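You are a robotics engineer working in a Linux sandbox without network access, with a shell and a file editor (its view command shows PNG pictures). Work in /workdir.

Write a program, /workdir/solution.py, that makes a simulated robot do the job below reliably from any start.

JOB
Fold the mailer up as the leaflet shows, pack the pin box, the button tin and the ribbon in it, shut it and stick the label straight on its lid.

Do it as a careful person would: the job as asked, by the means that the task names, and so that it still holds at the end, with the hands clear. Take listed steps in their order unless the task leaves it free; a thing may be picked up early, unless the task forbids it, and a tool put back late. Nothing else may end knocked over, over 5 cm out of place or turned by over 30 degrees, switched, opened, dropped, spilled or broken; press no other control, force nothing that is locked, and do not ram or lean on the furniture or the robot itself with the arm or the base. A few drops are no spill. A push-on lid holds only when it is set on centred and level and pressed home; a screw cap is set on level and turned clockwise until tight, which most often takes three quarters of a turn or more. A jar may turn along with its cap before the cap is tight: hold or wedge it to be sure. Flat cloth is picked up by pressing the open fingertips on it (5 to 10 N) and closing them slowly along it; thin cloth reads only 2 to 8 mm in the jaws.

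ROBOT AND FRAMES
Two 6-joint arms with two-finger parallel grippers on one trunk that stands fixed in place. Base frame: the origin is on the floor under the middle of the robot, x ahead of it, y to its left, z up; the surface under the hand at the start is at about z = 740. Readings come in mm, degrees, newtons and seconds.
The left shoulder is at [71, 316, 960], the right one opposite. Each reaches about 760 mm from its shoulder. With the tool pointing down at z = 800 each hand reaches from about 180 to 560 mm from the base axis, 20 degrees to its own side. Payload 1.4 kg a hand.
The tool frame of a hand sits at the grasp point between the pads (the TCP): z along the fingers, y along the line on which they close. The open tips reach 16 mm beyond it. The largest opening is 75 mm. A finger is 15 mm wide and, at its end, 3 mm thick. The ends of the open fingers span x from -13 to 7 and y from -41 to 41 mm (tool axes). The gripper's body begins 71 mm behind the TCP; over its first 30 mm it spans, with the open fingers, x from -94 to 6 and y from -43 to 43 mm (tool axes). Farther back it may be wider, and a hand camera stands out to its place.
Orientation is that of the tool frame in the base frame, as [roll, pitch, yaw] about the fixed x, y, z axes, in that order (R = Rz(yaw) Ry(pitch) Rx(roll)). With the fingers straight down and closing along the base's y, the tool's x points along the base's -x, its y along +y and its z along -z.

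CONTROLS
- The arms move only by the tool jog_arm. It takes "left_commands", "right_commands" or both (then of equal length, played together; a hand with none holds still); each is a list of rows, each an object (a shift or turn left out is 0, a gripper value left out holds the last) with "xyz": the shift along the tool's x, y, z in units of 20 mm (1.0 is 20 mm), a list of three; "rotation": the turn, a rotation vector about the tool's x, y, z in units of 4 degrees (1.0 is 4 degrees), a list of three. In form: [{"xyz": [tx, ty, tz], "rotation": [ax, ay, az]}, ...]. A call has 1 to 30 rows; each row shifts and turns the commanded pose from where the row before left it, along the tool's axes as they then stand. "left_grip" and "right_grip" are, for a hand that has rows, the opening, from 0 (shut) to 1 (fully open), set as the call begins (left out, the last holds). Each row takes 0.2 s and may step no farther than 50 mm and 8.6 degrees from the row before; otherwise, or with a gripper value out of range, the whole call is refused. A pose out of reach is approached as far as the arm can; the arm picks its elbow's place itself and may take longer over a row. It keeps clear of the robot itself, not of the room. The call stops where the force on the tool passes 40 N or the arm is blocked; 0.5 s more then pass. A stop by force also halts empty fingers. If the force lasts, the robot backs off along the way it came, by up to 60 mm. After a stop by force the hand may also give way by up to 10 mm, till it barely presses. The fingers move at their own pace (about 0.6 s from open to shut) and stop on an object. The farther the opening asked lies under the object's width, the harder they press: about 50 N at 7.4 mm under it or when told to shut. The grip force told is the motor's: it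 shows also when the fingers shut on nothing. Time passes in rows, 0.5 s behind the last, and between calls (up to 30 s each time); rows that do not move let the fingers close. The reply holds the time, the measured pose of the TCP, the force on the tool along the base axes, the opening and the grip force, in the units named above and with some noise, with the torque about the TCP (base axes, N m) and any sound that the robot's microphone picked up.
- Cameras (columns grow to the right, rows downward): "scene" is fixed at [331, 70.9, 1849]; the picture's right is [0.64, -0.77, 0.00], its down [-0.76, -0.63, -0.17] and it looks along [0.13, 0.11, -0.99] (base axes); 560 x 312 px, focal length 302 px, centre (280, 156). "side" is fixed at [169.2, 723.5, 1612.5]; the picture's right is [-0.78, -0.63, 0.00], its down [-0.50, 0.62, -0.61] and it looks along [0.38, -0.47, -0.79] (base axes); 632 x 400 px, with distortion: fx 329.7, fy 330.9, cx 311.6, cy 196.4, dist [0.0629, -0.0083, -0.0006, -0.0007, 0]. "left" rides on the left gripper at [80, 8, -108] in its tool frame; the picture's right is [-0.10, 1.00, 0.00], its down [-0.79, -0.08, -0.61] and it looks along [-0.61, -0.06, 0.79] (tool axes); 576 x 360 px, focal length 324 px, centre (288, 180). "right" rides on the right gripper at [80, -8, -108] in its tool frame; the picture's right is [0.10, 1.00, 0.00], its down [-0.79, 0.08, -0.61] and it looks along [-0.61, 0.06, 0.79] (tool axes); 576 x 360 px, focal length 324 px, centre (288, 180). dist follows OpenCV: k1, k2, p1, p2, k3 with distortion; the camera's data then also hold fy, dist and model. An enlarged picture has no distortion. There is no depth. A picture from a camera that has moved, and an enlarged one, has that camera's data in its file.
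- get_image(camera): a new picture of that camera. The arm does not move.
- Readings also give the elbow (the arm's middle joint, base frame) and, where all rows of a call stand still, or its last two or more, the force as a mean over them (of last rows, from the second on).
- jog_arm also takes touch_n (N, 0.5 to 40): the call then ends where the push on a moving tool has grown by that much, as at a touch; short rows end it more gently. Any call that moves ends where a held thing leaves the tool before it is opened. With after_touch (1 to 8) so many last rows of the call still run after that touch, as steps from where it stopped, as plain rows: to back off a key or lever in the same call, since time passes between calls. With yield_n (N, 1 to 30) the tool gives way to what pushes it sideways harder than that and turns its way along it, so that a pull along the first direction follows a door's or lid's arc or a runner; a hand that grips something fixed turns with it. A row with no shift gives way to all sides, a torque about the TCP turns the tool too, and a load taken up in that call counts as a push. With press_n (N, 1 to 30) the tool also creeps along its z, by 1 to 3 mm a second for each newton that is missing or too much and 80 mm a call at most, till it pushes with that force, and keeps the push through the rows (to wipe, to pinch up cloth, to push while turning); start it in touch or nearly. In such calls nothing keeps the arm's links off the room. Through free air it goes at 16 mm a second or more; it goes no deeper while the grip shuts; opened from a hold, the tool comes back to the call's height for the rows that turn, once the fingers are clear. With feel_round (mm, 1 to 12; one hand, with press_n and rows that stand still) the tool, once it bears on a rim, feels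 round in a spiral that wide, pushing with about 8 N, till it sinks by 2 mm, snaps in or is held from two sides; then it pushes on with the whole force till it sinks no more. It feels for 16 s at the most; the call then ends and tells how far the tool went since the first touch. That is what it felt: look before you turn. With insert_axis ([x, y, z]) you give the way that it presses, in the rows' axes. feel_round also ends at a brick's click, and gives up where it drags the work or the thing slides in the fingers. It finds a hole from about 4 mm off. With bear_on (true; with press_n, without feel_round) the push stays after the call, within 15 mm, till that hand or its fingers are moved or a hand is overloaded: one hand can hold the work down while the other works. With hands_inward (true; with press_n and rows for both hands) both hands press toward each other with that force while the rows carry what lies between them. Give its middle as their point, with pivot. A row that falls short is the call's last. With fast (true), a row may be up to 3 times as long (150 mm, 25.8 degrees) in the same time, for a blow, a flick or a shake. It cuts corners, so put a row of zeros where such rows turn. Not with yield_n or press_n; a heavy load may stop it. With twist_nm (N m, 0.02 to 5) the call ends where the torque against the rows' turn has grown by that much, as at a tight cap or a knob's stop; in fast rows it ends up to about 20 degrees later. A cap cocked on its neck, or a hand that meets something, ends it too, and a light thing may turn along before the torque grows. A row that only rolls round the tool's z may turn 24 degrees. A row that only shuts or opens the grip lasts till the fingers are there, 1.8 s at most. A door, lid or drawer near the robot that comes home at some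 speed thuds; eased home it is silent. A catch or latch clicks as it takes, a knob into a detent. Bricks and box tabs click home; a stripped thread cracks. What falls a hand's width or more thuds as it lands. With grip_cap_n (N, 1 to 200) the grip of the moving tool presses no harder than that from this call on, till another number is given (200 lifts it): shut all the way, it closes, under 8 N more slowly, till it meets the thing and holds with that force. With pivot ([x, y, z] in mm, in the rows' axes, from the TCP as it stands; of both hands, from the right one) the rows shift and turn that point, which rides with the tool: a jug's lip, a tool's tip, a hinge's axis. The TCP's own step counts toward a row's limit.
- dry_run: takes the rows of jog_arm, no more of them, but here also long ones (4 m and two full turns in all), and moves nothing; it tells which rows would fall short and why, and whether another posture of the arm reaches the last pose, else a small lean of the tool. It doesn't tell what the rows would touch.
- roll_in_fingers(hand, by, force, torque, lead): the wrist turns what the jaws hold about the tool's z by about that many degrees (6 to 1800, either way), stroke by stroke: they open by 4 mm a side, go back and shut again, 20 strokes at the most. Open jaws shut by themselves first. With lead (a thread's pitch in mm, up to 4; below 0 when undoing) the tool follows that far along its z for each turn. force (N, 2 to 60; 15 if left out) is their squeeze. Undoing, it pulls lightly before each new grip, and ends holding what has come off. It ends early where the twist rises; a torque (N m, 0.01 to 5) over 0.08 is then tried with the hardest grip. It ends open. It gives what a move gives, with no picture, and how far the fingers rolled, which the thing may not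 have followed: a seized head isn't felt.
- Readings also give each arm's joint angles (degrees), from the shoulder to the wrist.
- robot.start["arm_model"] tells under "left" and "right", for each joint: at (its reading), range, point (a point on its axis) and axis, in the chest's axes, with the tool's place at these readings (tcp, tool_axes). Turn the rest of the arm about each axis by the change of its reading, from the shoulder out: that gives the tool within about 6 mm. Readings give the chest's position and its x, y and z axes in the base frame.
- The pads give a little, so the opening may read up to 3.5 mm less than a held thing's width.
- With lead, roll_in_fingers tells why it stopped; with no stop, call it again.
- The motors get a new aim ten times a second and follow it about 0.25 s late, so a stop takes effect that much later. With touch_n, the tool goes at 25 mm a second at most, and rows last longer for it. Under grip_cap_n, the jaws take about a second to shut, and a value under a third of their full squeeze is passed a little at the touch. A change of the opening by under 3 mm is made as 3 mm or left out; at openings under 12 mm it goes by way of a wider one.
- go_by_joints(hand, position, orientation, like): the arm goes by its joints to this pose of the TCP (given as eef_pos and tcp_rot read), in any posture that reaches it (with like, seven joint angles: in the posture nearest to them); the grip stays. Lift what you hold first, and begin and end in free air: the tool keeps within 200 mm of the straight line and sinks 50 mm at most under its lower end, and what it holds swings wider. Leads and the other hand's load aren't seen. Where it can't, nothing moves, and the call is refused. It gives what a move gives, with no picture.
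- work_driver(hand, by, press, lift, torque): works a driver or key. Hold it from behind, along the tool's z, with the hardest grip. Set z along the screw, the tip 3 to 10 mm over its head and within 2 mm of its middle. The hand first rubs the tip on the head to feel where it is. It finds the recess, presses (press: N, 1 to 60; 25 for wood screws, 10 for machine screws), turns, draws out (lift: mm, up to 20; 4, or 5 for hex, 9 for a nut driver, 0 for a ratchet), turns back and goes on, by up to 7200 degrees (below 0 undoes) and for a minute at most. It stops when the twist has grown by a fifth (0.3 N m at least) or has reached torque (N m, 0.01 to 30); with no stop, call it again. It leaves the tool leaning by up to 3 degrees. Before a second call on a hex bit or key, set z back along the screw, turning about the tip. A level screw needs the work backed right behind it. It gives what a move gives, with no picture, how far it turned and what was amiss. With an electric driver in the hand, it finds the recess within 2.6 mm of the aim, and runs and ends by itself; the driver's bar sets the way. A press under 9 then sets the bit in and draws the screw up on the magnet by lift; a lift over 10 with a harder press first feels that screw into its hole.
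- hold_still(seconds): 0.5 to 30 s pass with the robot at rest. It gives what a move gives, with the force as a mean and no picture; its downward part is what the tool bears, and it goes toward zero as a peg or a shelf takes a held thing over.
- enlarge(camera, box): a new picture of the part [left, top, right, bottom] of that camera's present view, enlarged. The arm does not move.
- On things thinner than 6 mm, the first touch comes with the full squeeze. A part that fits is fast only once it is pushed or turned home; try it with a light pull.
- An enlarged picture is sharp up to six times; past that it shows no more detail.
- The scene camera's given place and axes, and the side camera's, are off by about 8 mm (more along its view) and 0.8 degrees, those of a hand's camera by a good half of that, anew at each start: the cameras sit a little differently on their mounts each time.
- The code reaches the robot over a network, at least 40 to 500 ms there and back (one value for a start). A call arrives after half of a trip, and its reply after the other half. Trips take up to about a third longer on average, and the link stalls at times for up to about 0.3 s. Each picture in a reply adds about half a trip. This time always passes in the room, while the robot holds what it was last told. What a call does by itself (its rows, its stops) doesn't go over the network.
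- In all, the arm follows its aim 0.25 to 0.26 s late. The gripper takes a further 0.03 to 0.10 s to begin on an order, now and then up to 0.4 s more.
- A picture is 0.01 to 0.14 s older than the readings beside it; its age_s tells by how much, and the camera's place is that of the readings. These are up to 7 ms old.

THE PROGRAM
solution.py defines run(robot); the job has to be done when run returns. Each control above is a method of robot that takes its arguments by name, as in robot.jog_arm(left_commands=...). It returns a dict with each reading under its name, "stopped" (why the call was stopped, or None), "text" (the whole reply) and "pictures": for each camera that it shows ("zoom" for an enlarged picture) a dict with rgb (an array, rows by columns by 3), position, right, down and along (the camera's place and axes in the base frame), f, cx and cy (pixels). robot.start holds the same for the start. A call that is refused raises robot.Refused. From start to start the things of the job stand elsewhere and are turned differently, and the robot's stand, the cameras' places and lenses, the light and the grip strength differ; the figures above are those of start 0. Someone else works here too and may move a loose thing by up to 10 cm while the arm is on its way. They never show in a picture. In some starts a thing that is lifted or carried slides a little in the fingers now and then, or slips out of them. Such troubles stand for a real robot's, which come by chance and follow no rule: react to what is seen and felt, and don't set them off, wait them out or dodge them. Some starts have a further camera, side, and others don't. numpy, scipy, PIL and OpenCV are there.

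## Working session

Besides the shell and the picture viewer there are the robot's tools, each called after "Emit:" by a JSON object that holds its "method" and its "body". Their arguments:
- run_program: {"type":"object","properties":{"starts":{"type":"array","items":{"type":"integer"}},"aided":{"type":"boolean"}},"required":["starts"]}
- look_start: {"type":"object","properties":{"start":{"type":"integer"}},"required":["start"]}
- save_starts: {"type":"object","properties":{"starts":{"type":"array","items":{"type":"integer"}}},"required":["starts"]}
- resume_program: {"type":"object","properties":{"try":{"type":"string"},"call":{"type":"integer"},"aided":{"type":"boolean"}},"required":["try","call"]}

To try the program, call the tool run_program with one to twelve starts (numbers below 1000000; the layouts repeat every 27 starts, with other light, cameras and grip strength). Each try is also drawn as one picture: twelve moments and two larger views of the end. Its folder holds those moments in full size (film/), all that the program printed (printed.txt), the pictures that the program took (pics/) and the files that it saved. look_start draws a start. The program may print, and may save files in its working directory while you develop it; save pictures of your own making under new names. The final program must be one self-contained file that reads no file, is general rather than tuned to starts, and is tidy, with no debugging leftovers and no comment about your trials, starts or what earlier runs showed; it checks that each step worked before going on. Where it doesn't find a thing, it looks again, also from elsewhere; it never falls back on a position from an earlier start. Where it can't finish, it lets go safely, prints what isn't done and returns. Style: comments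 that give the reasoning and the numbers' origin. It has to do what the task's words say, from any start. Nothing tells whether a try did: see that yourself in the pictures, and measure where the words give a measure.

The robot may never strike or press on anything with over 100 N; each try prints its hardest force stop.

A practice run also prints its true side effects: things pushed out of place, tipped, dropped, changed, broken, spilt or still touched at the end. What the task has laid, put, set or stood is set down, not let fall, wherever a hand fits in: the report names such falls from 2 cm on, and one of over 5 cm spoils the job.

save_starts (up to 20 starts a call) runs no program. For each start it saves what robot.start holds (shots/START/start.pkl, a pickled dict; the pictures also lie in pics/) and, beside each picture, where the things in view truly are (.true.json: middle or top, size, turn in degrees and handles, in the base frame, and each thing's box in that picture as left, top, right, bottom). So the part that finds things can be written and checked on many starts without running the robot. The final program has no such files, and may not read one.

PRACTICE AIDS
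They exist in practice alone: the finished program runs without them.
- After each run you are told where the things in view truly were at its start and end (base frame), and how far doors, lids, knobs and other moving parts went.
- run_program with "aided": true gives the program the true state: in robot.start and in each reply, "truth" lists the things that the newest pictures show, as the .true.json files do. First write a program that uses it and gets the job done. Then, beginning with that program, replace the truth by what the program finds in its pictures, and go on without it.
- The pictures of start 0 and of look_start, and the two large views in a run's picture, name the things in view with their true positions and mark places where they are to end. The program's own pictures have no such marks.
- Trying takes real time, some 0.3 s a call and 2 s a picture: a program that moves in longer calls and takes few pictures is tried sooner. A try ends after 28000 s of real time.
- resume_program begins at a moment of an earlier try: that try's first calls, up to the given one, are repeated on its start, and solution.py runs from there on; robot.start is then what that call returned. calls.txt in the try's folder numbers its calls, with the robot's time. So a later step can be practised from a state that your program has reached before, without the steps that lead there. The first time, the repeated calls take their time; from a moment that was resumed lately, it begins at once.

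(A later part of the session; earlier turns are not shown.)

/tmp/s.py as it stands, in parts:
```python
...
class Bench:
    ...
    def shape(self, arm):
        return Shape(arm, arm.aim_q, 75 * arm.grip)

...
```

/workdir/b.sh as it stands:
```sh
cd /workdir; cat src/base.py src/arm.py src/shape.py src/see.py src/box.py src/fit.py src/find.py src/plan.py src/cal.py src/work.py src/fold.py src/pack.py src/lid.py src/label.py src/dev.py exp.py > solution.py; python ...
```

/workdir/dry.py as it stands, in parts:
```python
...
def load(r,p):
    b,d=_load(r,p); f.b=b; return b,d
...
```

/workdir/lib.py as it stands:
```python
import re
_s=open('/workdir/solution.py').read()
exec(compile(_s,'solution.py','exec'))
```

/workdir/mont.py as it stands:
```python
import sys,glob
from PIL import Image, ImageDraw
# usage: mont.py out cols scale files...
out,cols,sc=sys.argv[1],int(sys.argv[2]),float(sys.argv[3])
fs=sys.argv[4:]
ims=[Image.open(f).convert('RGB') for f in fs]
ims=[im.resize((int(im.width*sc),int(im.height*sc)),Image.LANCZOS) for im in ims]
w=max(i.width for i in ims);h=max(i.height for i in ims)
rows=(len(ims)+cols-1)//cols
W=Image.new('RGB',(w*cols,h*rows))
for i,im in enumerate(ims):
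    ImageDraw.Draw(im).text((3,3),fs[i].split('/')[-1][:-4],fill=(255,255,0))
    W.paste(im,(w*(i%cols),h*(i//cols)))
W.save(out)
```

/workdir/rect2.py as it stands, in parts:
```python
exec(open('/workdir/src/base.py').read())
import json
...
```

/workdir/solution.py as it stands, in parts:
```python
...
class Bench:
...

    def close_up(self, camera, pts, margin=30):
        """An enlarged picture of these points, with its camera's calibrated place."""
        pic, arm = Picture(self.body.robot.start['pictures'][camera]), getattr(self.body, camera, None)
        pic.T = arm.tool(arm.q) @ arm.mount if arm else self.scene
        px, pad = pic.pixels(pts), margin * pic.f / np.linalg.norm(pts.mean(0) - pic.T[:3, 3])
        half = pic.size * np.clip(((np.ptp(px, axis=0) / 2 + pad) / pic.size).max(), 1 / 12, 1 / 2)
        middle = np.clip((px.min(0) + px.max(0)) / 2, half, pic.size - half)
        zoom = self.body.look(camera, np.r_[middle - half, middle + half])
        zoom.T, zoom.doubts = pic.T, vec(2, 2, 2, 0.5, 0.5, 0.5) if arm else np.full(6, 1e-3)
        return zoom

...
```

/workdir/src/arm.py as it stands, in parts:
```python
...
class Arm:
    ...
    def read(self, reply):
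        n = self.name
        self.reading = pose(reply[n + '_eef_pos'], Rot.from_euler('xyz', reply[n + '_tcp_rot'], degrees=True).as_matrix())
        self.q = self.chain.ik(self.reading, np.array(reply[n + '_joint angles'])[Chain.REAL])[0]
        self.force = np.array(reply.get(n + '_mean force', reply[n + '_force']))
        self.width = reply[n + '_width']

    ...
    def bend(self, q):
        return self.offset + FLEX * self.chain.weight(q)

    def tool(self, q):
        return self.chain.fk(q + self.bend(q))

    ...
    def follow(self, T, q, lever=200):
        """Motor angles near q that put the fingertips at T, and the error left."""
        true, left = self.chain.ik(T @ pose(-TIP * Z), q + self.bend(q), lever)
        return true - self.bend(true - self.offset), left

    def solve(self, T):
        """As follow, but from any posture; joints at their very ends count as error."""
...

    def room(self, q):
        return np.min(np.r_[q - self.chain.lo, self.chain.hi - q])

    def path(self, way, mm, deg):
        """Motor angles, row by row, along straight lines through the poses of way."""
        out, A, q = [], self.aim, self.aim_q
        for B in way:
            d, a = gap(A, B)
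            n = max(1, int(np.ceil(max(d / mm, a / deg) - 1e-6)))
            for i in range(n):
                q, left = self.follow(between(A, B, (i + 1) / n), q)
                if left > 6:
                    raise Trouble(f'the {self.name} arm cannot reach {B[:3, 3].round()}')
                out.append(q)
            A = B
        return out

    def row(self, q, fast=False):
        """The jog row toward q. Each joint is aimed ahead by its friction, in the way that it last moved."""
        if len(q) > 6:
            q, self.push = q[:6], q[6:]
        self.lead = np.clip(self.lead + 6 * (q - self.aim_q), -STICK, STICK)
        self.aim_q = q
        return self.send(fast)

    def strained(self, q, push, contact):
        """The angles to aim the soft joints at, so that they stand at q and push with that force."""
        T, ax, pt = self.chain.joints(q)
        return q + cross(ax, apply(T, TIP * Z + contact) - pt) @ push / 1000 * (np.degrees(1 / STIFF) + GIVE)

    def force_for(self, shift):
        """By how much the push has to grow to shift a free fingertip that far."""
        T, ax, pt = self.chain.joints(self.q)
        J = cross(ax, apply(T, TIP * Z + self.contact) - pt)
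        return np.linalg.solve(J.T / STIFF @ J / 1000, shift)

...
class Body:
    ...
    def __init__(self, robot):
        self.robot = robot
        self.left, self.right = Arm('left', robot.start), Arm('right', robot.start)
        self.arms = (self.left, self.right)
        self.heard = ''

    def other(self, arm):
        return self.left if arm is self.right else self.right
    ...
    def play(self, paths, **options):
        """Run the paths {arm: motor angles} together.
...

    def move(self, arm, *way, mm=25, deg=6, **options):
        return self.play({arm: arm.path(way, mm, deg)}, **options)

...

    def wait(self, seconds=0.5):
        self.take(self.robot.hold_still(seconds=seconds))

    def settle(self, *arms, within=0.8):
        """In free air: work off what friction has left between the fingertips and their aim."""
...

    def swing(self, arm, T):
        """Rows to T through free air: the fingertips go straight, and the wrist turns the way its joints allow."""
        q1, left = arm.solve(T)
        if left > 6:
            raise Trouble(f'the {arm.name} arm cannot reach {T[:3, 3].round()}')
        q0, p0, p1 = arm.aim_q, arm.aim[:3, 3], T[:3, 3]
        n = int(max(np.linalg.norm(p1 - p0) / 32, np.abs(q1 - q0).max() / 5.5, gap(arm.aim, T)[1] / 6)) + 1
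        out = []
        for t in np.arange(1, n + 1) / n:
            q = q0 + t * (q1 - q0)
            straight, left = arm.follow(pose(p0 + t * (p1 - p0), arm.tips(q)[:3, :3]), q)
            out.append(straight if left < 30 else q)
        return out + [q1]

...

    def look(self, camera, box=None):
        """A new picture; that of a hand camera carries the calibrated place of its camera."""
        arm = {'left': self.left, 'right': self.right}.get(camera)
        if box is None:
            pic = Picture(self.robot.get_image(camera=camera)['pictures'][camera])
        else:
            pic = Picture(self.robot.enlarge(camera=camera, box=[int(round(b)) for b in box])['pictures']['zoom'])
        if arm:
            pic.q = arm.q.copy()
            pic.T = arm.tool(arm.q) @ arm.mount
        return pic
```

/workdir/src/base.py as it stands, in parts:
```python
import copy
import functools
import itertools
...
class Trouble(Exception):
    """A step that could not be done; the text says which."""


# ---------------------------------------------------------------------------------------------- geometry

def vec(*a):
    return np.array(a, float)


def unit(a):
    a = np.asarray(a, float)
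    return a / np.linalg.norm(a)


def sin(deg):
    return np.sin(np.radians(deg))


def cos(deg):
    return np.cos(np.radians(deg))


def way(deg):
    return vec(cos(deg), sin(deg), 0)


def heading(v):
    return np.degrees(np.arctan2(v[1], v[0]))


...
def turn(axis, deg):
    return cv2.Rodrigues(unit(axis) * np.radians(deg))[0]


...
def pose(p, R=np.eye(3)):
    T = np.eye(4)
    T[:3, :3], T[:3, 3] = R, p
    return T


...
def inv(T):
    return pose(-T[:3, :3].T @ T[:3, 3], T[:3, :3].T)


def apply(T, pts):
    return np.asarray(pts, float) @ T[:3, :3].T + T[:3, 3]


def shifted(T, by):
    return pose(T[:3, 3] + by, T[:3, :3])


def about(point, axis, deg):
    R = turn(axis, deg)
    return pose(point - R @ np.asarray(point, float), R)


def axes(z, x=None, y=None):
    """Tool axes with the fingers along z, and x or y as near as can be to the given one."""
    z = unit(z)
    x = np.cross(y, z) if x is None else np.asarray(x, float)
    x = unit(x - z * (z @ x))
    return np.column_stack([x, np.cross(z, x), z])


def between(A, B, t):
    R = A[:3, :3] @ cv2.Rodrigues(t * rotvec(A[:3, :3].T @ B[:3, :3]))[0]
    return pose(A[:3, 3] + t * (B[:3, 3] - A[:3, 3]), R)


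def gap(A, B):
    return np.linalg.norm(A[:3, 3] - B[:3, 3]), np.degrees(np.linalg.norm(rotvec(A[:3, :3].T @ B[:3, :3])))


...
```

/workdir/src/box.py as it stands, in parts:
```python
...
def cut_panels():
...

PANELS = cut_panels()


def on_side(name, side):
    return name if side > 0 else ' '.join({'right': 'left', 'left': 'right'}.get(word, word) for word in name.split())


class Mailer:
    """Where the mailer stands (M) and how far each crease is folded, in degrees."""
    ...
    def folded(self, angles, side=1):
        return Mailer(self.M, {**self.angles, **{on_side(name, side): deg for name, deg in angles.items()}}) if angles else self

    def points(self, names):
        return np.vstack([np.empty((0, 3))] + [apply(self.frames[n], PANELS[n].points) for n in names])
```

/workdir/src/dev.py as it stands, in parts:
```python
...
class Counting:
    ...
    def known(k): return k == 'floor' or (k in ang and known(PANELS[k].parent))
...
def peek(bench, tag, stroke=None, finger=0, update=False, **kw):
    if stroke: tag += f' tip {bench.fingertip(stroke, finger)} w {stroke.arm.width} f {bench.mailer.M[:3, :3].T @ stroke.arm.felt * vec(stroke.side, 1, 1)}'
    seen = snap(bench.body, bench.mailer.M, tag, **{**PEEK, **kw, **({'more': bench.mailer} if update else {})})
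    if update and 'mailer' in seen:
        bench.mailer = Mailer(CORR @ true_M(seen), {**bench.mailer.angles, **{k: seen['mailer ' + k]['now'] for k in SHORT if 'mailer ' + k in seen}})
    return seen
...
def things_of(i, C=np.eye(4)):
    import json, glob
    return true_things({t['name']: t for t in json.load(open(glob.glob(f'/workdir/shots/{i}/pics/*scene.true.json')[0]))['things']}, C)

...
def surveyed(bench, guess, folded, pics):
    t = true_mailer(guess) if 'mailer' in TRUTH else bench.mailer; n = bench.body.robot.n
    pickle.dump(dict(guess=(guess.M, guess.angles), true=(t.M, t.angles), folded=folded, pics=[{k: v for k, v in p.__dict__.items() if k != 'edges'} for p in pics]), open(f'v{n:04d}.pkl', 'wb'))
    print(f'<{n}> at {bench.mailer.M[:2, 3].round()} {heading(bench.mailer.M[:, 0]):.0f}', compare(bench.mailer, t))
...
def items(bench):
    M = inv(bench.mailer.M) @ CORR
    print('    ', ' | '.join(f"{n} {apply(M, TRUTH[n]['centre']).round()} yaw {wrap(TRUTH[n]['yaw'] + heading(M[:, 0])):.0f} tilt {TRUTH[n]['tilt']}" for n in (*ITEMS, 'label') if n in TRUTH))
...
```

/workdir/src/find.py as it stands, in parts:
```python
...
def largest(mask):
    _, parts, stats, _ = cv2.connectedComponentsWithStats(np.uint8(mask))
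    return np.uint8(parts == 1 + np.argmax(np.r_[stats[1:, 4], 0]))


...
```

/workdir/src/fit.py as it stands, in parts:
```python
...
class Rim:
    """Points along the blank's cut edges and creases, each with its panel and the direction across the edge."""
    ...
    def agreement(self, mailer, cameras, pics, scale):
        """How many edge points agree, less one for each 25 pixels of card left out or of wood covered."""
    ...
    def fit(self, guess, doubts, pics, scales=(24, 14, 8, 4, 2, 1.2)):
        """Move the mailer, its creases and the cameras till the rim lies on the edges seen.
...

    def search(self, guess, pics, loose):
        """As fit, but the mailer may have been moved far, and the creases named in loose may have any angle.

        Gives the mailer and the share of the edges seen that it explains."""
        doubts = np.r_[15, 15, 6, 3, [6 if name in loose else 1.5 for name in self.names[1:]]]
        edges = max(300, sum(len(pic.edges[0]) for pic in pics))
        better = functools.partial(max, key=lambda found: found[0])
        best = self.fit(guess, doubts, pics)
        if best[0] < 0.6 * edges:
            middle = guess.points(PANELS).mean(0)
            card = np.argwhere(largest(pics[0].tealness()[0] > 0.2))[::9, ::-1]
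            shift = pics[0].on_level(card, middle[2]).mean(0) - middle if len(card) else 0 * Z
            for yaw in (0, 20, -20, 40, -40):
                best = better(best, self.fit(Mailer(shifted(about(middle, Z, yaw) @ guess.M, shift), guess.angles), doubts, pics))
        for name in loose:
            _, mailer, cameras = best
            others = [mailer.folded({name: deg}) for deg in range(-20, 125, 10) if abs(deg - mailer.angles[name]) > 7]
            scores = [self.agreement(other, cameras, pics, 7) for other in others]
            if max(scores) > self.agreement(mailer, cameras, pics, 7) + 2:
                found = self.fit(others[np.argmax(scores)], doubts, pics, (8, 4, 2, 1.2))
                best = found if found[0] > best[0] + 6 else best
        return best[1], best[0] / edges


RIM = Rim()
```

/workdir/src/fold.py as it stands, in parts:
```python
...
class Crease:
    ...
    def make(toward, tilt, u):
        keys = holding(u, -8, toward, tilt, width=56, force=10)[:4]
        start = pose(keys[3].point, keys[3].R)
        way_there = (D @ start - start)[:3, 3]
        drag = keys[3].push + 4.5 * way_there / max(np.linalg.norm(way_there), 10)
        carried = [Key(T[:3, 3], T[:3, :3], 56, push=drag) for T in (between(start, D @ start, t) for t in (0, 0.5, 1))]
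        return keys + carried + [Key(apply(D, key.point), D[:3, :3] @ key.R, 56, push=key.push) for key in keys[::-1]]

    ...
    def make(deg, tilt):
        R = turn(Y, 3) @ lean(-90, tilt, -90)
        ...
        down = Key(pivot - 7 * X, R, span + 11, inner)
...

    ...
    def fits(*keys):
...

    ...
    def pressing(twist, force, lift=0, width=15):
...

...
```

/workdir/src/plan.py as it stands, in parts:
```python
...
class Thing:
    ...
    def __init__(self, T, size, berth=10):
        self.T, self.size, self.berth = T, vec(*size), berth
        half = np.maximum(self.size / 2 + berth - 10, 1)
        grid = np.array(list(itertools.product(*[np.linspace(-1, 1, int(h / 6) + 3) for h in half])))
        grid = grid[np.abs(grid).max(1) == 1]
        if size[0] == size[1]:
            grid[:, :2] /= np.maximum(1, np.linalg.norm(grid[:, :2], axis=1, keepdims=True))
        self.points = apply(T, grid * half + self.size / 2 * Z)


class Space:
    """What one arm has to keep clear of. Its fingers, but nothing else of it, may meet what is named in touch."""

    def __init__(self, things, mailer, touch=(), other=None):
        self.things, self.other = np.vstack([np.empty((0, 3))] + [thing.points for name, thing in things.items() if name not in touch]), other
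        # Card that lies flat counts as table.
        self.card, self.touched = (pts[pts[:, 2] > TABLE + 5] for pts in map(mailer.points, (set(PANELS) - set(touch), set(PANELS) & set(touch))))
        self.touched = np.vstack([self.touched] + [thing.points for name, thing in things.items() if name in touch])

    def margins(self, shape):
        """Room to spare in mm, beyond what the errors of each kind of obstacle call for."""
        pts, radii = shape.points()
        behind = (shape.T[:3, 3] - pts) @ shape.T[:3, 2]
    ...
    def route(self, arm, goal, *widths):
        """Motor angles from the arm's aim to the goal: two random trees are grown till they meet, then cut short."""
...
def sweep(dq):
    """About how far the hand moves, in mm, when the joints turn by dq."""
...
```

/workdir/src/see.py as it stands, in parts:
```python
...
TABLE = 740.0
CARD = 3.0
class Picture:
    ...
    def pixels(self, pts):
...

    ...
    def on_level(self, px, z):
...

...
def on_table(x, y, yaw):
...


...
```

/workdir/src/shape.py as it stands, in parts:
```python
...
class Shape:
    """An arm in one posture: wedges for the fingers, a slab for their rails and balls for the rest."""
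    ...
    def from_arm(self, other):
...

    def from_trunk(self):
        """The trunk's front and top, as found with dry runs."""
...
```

```bash
cd /workdir
python3 mont.py m1.png 3 1 shots/{25,20,12,3,16,0}/pics/*scene.png; python3 - <<'E'
from lib import *
L=pickle.load(open('lay.pkl','rb'))
for i in range(27):
    th=things_of(i); M,tb,lf=L[i]; st=pickle.load(open(f'shots/{i}/start.pkl','rb'))
    f=lambda T:f'{T[0,3]:4.0f} {T[1,3]:4.0f} {heading(T[:,0]):4.0f}'
    print(i,'M',f(M),'| feed',f(th['feeder'].T),'| board',f(th['board'].T),'| leaf',f(lf),'| cam',np.round(st['pictures']['scene']['position'][:2]))
E
```

```text
0 M  471  129 -121 | feed  592 -212  -67 | board  587  434   99 | leaf  794  200 -100 | cam [331.  71.]
1 M  318  -38  -77 | feed  493 -275  -70 | board  526  271 -175 | leaf  686   96  -92 | cam [120. -81.]
2 M  342   -5  -86 | feed  616 -287 -113 | board  394  350  -44 | leaf  714   37  -66 | cam [116. 261.]
3 M  325  150  -77 | feed  519 -145  -44 | board  336  498 -168 | leaf  680  205  -88 | cam [ 96. -23.]
4 M  299   51 -123 | feed  457 -279 -106 | board  469  397    7 | leaf  654  130  -90 | cam [175. 145.]
5 M  362   95 -105 | feed  570 -165  -96 | board  592  403 -133 | leaf  749   67  -99 | cam [280. 171.]
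6 M  434  -84 -106 | feed  544 -362 -116 | board  555  250 -176 | leaf  738 -114  -86 | cam [242. 151.]
7 M  436  233 -160 | feed  611 -109  -82 | board  368  556 -162 | leaf  765  231  -77 | cam [266. 145.]
8 M  356   19 -120 | feed  451 -348 -117 | board  529  302 -106 | leaf  751   18 -103 | cam [672. 213.]
9 M  290  108 -122 | feed  500 -216  -89 | board  339  440  104 | leaf  639  228  -71 | cam [164. 115.]
10 M  348  -54 -107 | feed  473 -388 -114 | board  601  220   80 | leaf  701 -131  -94 | cam [269. 111.]
11 M  420   94  -68 | feed  642  -39  -55 | board  541  492  147 | leaf  698  189  -79 | cam [252. 140.]
12 M  306 -122  -88 | feed  436 -496  -84 | board  606  114   96 | leaf  610 -334  -94 | cam [ 122. -123.]
13 M  365  -22  -98 | feed  577 -335  -75 | board  522  275   -4 | leaf  746   40  -86 | cam [168. 144.]
14 M  390   88  -99 | feed  667 -226  -65 | board  473  448   44 | leaf  751  153  -81 | cam [74. 94.]
15 M  471   67 -111 | feed  710 -259  -75 | board  381  319 -119 | leaf  705  189  -80 | cam [289. -43.]
16 M  300  124  -87 | feed  491 -205  -91 | board  498  426  -78 | leaf  660   58  -63 | cam [43. 78.]
17 M  478  -97  -44 | feed  614 -360 -120 | board  571  300 -132 | leaf  767  -46  -99 | cam [134.  93.]
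18 M  432  -18 -117 | feed  522 -279  -94 | board  456  370  143 | leaf  720  -30  -88 | cam [51. 95.]
19 M  359   32  -83 | feed  584 -247 -114 | board  530  335  138 | leaf  724   63  -82 | cam [162.  59.]
20 M  258  156 -104 | feed  458 -146  -85 | board  458  446 -124 | leaf  601  173 -101 | cam [ 28. 225.]
21 M  339   -6  -98 | feed  508 -371 -128 | board  589  304  -15 | leaf  688  -67  -92 | cam [476. 107.]
22 M  450  -38 -134 | feed  504 -376 -112 | board  692  272   50 | leaf  693 -152 -101 | cam [223.  42.]
23 M  416   38 -100 | feed  598 -240 -108 | board  428  416  -76 | leaf  703  101  -88 | cam [136. 258.]
24 M  293   13  -67 | feed  481 -190  -95 | board  344  350   86 | leaf  611   87  -88 | cam [  7. -87.]
25 M  311  -24 -106 | feed  368 -321  -68 | board  562  228  170 | leaf  640  -25 -122 | cam [338. 324.]
26 M  271 -105  -96 | feed  420 -419 -104 | board  510  151  -20 | leaf  632 -184 -114 | cam [ 84. 138.]
```

View /workdir/m1.png

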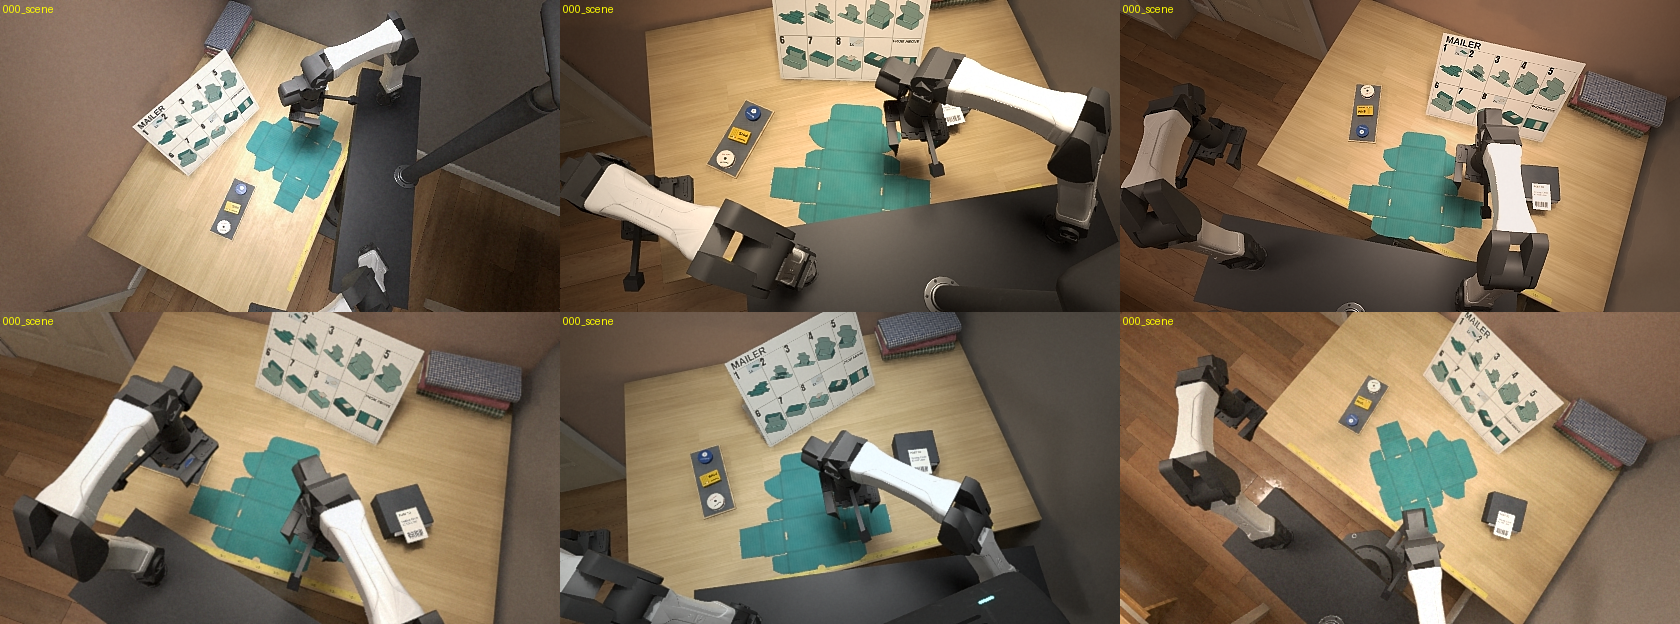

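```bash
cd /workdir && cp -r src old/src_078pre && python3 - <<'E'
import re
def cut(s,start,end):
    a=s.index(start); b=s.index(end,a); return s[:a]+s[b:]
s=open('src/arm.py').read()
s=cut(s,'    def path(self, way, mm, deg):','    def row(self')
s=cut(s,'    def move(self, arm, *way','    def wait(self')
s=cut(s,'    def swing(self, arm, T):','    def look(self')
s=s.replace('''            pic.q = arm.q.copy()
            pic.T = arm.tool(arm.q) @ arm.mount
        return pic''','''            pic.q = arm.q.copy()
        pic.T = self.eye(camera)
        pic.doubts = vec(2, 2, 2, 0.5, 0.5, 0.5) if arm else np.full(6, 1e-3)     # mm and degrees that the camera may be off
        return pic''')
s=s.replace('''    def look(self, camera, box=None):
        """A new picture; that of a hand camera carries the calibrated place of its camera."""
        arm = {'left': self.left, 'right': self.right}.get(camera)
''','''    def eye(self, camera):
        arm = getattr(self, camera, None)
        return arm.tool(arm.q) @ arm.mount if arm else self.overhead

    def look(self, camera, box=None):
        """A new picture, with the calibrated place of its camera."""
        arm = getattr(self, camera, None)
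''')
s+='''
    def close_up(self, camera, pts, margin=30):
        """An enlarged picture of these points and that many mm around them."""
        pic = Picture(self.robot.start['pictures'][camera])
        pic.T = self.eye(camera)
        px, pad = pic.pixels(pts), margin * pic.f / np.linalg.norm(pts.mean(0) - pic.T[:3, 3])
        half = pic.size * np.clip(((np.ptp(px, axis=0) / 2 + pad) / pic.size).max(), 1 / 12, 1 / 2)
        middle = np.clip((px.min(0) + px.max(0)) / 2, half, pic.size - half)
        return self.look(camera, np.r_[middle - half, middle + half])
'''
s=s.replace('''        self.heard = ''

    def other''','''        self.overhead = Picture(robot.start['pictures']['scene']).T
        self.heard = ''

    def other''')
open('src/arm.py','w').write(s)

s=open('src/plan.py').read()
s=s.replace("np.linspace(-1, 1, int(h / 6) + 3) for h in half","np.linspace(-1, 1, min(int(h / 7) + 2, 15)) for h in half")
s=s.replace('''    """What one arm has to keep clear of. Its fingers, but nothing else of it, may meet what is named in touch."""

    def __init__(self, things, mailer, touch=(), other=None):
        self.things, self.other = np.vstack([np.empty((0, 3))] + [thing.points for name, thing in things.items() if name not in touch]), other''',
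'''    """What one arm has to keep clear of: things {name: points}, the mailer and the other arm.

    Its fingers, but nothing else of it, may meet what is named in touch."""

    def __init__(self, things, mailer, touch=(), other=None):
        self.things, self.other = np.vstack([np.empty((0, 3))] + [pts for name, pts in things.items() if name not in touch]), other''')
s=s.replace("[thing.points for name, thing in things.items() if name in touch]","[pts for name, pts in things.items() if name in touch]")
open('src/plan.py','w').write(s)

s=open('src/fit.py').read()
a=s.index('    def search(self'); b=s.index('RIM = Rim()')
s=s[:a]+'''    def search(self, guesses, pics, loose):
        """As fit, from the best of the guesses; the mailer may have been moved far, and the creases named in loose may
        have any angle. Gives the mailer and the share of the edges seen that it explains."""
        doubts = np.r_[15, 15, 6, 1, [6 if name in loose else 1.5 for name in self.names[1:]]]
        edges = max(300, sum(len(pic.edges[0]) for pic in pics))
        better = functools.partial(max, key=lambda found: found[0])
        best = better([self.fit(guess, doubts, pics) for guess in guesses])
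        if best[0] < 0.4 * edges:
            guess = guesses[0]
            middle = guess.points(PANELS).mean(0)
            card = np.argwhere(largest(pics[0].evidence > 0))[::9, ::-1]
            shift = pics[0].on_level(card, middle[2]).mean(0) - middle if len(card) else 0 * Z
            for yaw in (0, 20, -20, 40, -40):
                best = better(best, self.fit(Mailer(shifted(about(middle, Z, yaw) @ guess.M, shift), guess.angles), doubts, pics))
        for name in loose:
            _, mailer, cameras = best
            others = [mailer.folded({name: deg}) for deg in range(-20, 125, 10) if abs(deg - mailer.angles[name]) > 7]
            scores = [self.agreement(other, cameras, pics, 7) for other in others]
            if max(scores) > self.agreement(mailer, cameras, pics, 7) + 2:
                found = self.fit(others[np.argmax(scores)], doubts, pics, (8, 4, 2, 1.2))
                best = found if found[0] > best[0] + 6 else best
        return best[1], best[0] / edges


'''+s[b:]
open('src/fit.py','w').write(s)
E
cat > src/work.py <<'E'


# ---------------------------------------------------------------------------------------------- strokes
# A stroke is written for the mailer's right side, in its frame, and mirrored for the left. Each comes in several
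# variants (mostly ways to lean the hand), and the one is taken that the arm reaches with the most room.

def lean(toward, tilt, camera):
    """Tool axes: fingers down, the camera's side at one heading, and then the hand leaned toward another."""
    return turn(way(toward + 90), tilt) @ axes(-Z, x=way(camera))


class Key:
    """One moment of a stroke. The inner face of one fingertip (finger: its side of the tool's y) is at point."""

    def __init__(self, point, R, width, finger=0, push=(0, 0, 0), angles=None):
        self.point, self.R, self.width, self.finger, self.push, self.angles = vec(*point), R, width, finger, vec(*push), angles or {}
        self.behind = 0                         # how far behind the fingertips the push acts
        self.carried = np.eye(4)                # where the hand has taken the mailer by then

    def moved(self, by, **changes):
        key = copy.copy(self)
        key.__dict__.update(changes, point=self.point + by)
        return key

    def back(self, mm):
        return self.moved(-mm * self.R[:, 2], push=0 * Z)

    def placed(self, M, side):
        """The pose between the fingertips, the push, and where on the tool that acts."""
        M, flip, contact = M @ self.carried, vec(side, 1, 1), self.finger * self.width / 2 * Y
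        T = pose(flip * (self.point - self.R @ contact), flip[:, None] * self.R * vec(1, side, 1))
        return M @ T, M[:3, :3] @ (flip * self.push), side * contact - self.behind * Z


class Stroke:
    """A variant of a stroke for one arm. make(**how) gives its keys; cost ranks it among the others."""

    def __init__(self, arm, side, make, how, cost, touch):
        self.arm, self.side, self.make, self.how, self.cost, self.touch = arm, side, make, how, cost, [on_side(name, side) for name in touch]
        self.shapes = []

    @functools.cached_property
    def keys(self):
        return self.make(**self.how)


def variants(arms, make, touch, side=None, **ranges):
    """Strokes for all combinations of the ranges {name: {value: cost}}; side is each arm's own unless given."""
    return [Stroke(arm, side or arm.side, make, dict(zip(ranges, values)), sum(r[v] for r, v in zip(ranges.values(), values)), touch)
            for arm in arms for values in itertools.product(*ranges.values())]


def around(best, step, below, above, cost=1.0):
    return {best + i * step: cost * abs(i) ** 1.3 for i in range(-below, above + 1)}


def crowding(spare):
    """Cost of having little room: none from 10 mm on, and steep where the margins are used up."""
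    return 0.4 * max(0, 10 - spare) + 2 * max(0, -spare)


NO_PLAN = (np.inf,)     # a plan is its score, the lower the better, followed by its strokes


def best_of(plans):
    return min(plans, key=lambda plan: plan[0], default=NO_PLAN)


class Bench:
    """The robot, the mailer and the things around it."""

    def __init__(self, body):
        self.body, self.mailer, self.table = body, Mailer(HANDIEST), None      # where to aim the cameras till it is seen
        self.things, self.packed = {}, {}       # those that are packed are kept in the mailer's frame
        self.holder = None                      # the stroke of a hand that has the mailer in its jaws

    def supposing(self, M, **changes):
        """A copy to plan with, in which the mailer stands at M."""
        other = copy.copy(self)
        other.__dict__.update(changes, mailer=Mailer(M, self.mailer.angles))
        return other

    def angle(self, name, side=1):
        return self.mailer.angles[on_side(name, side)]

    def expect(self, angles, side=1):
        self.mailer = self.mailer.folded(angles, side)

    def space(self, mailer, touch=(), other=None):
        packed = {name: apply(mailer.M, thing.points) for name, thing in self.packed.items()}
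        return Space({name: thing.points for name, thing in self.things.items()} | packed, mailer, touch, other)

    # ------------------------------------------------------------------ planning

    def examine(self, stroke, least):
        """Find the stroke's postures and the room that they leave; give up once it is under least."""
        arm, stroke.shapes, spare, q = stroke.arm, [], np.inf, None
        stroke.why = {} #dev
        for key in stroke.keys:
            T, push, contact = key.placed(self.mailer.M, stroke.side)
            q, left = arm.solve(T) if q is None else arm.follow(T, q)
            spare = min(spare, 2 * arm.room(q) - 3 - 3 * left)
            why(stroke, reach=2 * arm.room(q) - 3 - 3 * left) #dev
            if spare >= least and np.linalg.norm(push) > 2:
                # The robot checks the posture that it is aimed at, which under a push lies far from the true one.
                aimed = arm.strained(q, push, contact)
                stroke.shapes.append(Shape(arm, aimed - arm.bend(aimed), key.width))
                spare = min(spare, stroke.shapes[-1].from_trunk() - 8, 2 * arm.room(aimed))
                why(stroke, aimtrunk=stroke.shapes[-1].from_trunk() - 8, aim=2 * arm.room(aimed)) #dev
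            if spare >= least:
                stroke.shapes.append(Shape(arm, q, key.width))
                mailer = self.mailer.folded(key.angles, stroke.side).carried(key.carried)
                margins = self.space(mailer, stroke.touch).margins(stroke.shapes[-1])
                spare = min(spare, *margins.values())
                why(stroke, **margins) #dev
            if spare < least:
                break
        return spare

    def ranked(self, strokes, beside, count=1):
        """Plans for the best few of the strokes, while the other arm passes through the shapes beside[arm]."""
        found = []
        for stroke in sorted(strokes, key=lambda stroke: stroke.cost):
            limit = found[count - 1][0] if len(found) >= count else 45
            if stroke.cost >= limit:
                break
            least = max(-6, np.interp(limit - stroke.cost, [0, 4, 52], [10, 0, -20]))      # the inverse of crowding
            spare = self.examine(stroke, least)
            for other in beside.get(stroke.arm, ()):
                if spare >= least:
                    spare = min([shape.from_arm(other) - 8 for shape in stroke.shapes] + [spare])
                    why(stroke, arm=min([shape.from_arm(other) - 8 for shape in stroke.shapes])) #dev
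            if spare >= least:
                found = sorted(found + [(stroke.cost + crowding(spare), stroke)], key=lambda plan: plan[0])
        return found[:count]

    def plan(self, strokes):
        """The best of the strokes, with the other arm at rest."""
        return best_of(self.ranked(strokes, {self.body.other(arm): [Shape(arm, self.lookout(arm), 75)] for arm in self.body.arms}))

    def plan_pair(self, strokes, helpers):
        """One of the strokes, and one of helpers(other arm) to go with it."""
        best = NO_PLAN
        for score, stroke in self.ranked(strokes, {}, 4):
            if score < best[0] - 2:
                other = self.body.other(stroke.arm)
                best = best_of([best] + [(score + extra, stroke, helper) for extra, helper in self.ranked(helpers(other), {other: stroke.shapes})])
        return best

    # ------------------------------------------------------------------ free air

    def travel(self, arm, q, width, load=0):
        """To the posture q, clear of everything known. Empty jaws go to width on the way."""
        arm.load = load
        try:
            other = self.body.other(arm)
            rows = self.space(self.mailer, other=Shape(other, other.aim_q, other.width)).route(arm, q, arm.width, width)
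        finally:
            arm.load = 0
        if load:
            return self.body.play({arm: rows})
        if abs(width - 75 * arm.grip) > 1 and len(rows) > 1:
            self.body.play({arm: rows[:len(rows) // 2]})
            rows = rows[len(rows) // 2:]
        arm.grip = width / 75
        self.body.play({arm: rows}, grip_cap_n=200)

    def approach(self, stroke, load=0):
        """To the stroke's first key."""
        key = stroke.keys[0]
        q, left = stroke.arm.solve(key.placed(self.mailer.M, stroke.side)[0])
        if left > 8:
            raise Trouble(f'the {stroke.arm.name} arm cannot reach its work')
        self.travel(stroke.arm, q, key.width, load)

    def lookout(self, arm):
        """High and to its own side, where an arm hides little from above and its camera sees the walls end on."""
        return arm.watching(apply(self.mailer.M, (0, 30, 50)), vec(290, 0.6 * self.mailer.M[1, 3] - 510 * arm.side, 1040))

    def rest(self, *arms):
        for arm in arms:
            q = self.lookout(arm)
            if sweep(q - arm.aim_q) > 45 or arm.grip < 1:
                self.travel(arm, q, 75)

    def back_off(self):
        """After a mishap: end every push, open the jaws a little and draw the hands back, the one that holds last."""
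        holder, self.holder = self.holder, None
        for arm in sorted(self.body.arms, key=lambda arm: bool(holder) and arm is holder.arm):
            T, rows = arm.now, [arm.q]
            if T[2, 3] < TABLE + 215:
                for mm in (0, 0, 0, 15, 30, 45, 60):
                    rows.append(arm.follow(shifted(T, mm * unit(Z / 3 - T[:3, 2])), rows[-1], lever=60)[0])
                arm.push = np.zeros(3)
                self.body.play({arm: rows[:3]})
                arm.grip = min(1, (arm.width + 14 * (arm.width > 1)) / 75)
                self.body.play({arm: rows})

    # ------------------------------------------------------------------ looking

    def see(self, cameras, loose=(), others=()):
        """Fit the mailer to new pictures; others are further likely states. Gives how far it was off, and how well it fits."""
        guesses = [self.mailer.folded(angles) for angles in ({}, *others)]
        pics = [self.body.close_up(camera, np.vstack([guess.points(PANELS) for guess in guesses])) for camera in cameras]
        found, share = RIM.search(guesses, pics, loose)
        # While the back wall is low, the lid's weight may tip the floor up; the floor comes down as the wall is lifted.
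        M = on_table(*found.M[:2, 3], heading(found.M[:, 0]))
        self.mailer = Mailer(M, found.angles).folded({'back wall': found.angles['back wall'] + np.degrees(found.M[2, 1])})
        surveyed(self, guesses, loose, pics, share) #dev
        return np.dot(gap(M, guesses[0].M), (1, 2)), share

    def survey(self, loose=(), others=()):
        """Look at the mailer from above and from both sides, till it is where the cameras were aimed."""
        for _ in range(4):
            self.rest(*self.body.arms)
            angles = self.mailer.angles
            off, share = self.see(('scene', 'left', 'right'), loose, others)
            if off < 40 and share > 0.15:
                return
            self.mailer = Mailer(self.mailer.M, angles)
            loose = loose if share > 0.15 else RIM.names[1:]
        raise Trouble('the mailer cannot be made out')

    def begin(self, stroke):
        """To the stroke's first key, with the other arm out of the way. Someone may have moved the mailer meanwhile."""
        other, planned = self.body.other(stroke.arm), self.mailer
        self.rest(other)
        self.approach(stroke)
        off, _ = self.see(('scene', other.name))
        self.mailer = Mailer(self.mailer.M, planned.angles)
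        if off > 10:
            raise Moved('the mailer was moved')
        self.mailer = planned

    # ------------------------------------------------------------------ at the work

    def go(self, stroke, *keys, mm=15, deg=6, squeeze=0, **options):
        """Along straight lines through the keys, with the jaws as the first has them."""
        arm = stroke.arm
        rows, A, q, push = [], arm.aim, arm.aim_q, arm.push
        for key in keys:
            B, next_push, arm.contact = key.placed(self.mailer.M, stroke.side)
            d, a = gap(A, B)
            n = int(max(d / mm, a / deg, np.linalg.norm(next_push - push) / 5) * 0.999) + 1
            for t in np.arange(1, n + 1) / n:
                q, left = arm.follow(between(A, B, t), q)
                if left > 0.5:
                    q, left = arm.follow(between(A, B, t), q, lever=50)     # at a joint's end the hand leans a little instead
                if left > 8:
                    raise Trouble(f'the {arm.name} arm cannot reach its work')
                rows.append(np.r_[q, push + t * (next_push - push)])
            A, push = B, next_push
        arm.grip = max(0, keys[0].width - squeeze) / 75
        self.body.play({arm: rows}, **options)

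    def poise(self, stroke, *keys, **options):
        """As go, but ending in free air and as exactly as the joints allow."""
        self.go(stroke, *keys, **options)
        self.body.settle(stroke.arm)

    def pinch(self, stroke, key):
        """Shut the jaws on card, which they read as 2 to 2.6 mm."""
        self.go(stroke, key, key, key, squeeze=CARD)
        if not 1 < stroke.arm.width < 6:
            raise Trouble(f'the {stroke.arm.name} jaws missed the card')

    def insist(self, stroke, *keys, within=3, **options):
        """As go, against card that pushes back: at each key the push grows till the fingertip is there. True if it is."""
        extra = np.zeros(3)
        for key in keys:
            for _ in range(6):
                self.go(stroke, *[key.moved(0, push=key.push + extra)] * 2, mm=8, **options)
                frame = self.mailer.M[:3, :3] * vec(stroke.side, 1, 1)
                miss = (key.point - self.fingertip(stroke, key.finger)) * vec(0, 1, 1)
                if np.linalg.norm(miss) < within:
                    break
                extra += 0.8 * stroke.arm.force_for(frame @ miss) @ frame
                extra /= max(1, np.linalg.norm(extra) / 8)
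            peek(self, f'{_} {key.point} {key.push + extra}', stroke, key.finger) #dev
            if np.linalg.norm(miss) > 3 * within:
                return False
        return True

    def fingertip(self, stroke, finger=0):
        """Where a fingertip is, in the stroke's own frame."""
        p = apply(stroke.arm.now, stroke.side * finger * stroke.arm.width / 2 * Y)
        return apply(inv(self.mailer.M), p) * vec(stroke.side, 1, 1)

    def follow_holder(self):
        """The mailer goes where the hand that holds it goes."""
        held, now = self.holder.keys[3].placed(np.eye(4), self.holder.side)[0], self.holder.arm.now
        yaw = heading((now @ inv(held))[:, 1]) - 90
        self.mailer = Mailer(on_table(*(now[:3, 3] - turn(Z, yaw) @ held[:3, 3])[:2], yaw), self.mailer.angles)

    @contextlib.contextmanager
    def gripped(self, stroke):
        """One hand holds a panel meanwhile. The stroke's keys: above, around it, shut, and pressing down."""
        above, around_it, shut, upright = stroke.keys[:4]
        self.begin(stroke)
        self.poise(stroke, around_it)
        self.pinch(stroke, shut)
        self.holder = stroke
        self.go(stroke, upright, squeeze=CARD)
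        self.expect(upright.angles)
        self.follow_holder()
        yield
        self.follow_holder()
        self.go(stroke, stroke.keys[2], squeeze=CARD)
        self.go(stroke, *[stroke.keys[1]] * 2, stroke.keys[0])
        self.holder = None
        self.expect(stroke.keys[0].angles)

    @contextlib.contextmanager
    def pressed(self, stroke):
        """One hand presses the mailer down meanwhile. The stroke's keys: above, near, in touch, and pressing."""
        self.begin(stroke)
        self.poise(stroke, stroke.keys[1])
        self.go(stroke, *stroke.keys[2:4], mm=4)
        yield
        self.go(stroke, *stroke.keys[2::-1])
E
python3 - <<'E'
s=open('/workdir/src/base.py').read()
s=s.replace('import copy\n','import contextlib\nimport copy\n')
s=s.replace('''the text says which."""
''','''the text says which."""


class Moved(Trouble):
    """A thing is no longer where it was seen, and has not been touched."""
''')
open('/workdir/src/base.py','w').write(s)
s=open('/workdir/src/arm.py').read()
s=s.replace('''    def room(self, q):''','''    def watching(self, target, place):
        """Motor angles that bring the camera near place and show it the target clear of the fingers, 15 degrees off its axis."""
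        def misses(q):
            camera = self.tool(q) @ self.mount
            return np.r_[camera[:3, 3] - place, 2000 * (unit(apply(inv(camera), target)) - vec(0, -sin(15), cos(15))), 0.05 * q]
        return least_squares(misses, vec(-30, 0, 95, 70, 55, -70), bounds=(self.chain.lo + 6, self.chain.hi - 6), max_nfev=25).x

    def room(self, q):''')
open('/workdir/src/arm.py','w').write(s)
s=open('/workdir/src/box.py').read()
s=s.replace('''    def points(self, names):''','''    def carried(self, D):
        return self if np.array_equal(D, np.eye(4)) else Mailer(self.M @ D, self.angles)

    def points(self, names):''')
s=s.replace('''PANELS = cut_panels()
''','''PANELS = cut_panels()
HANDIEST = on_table(425, 0, -90)        # nearer, a leaning hand meets the trunk; farther, the wrists run out of reach
''')
open('/workdir/src/box.py','w').write(s)
E
```

```text
(no output)
```

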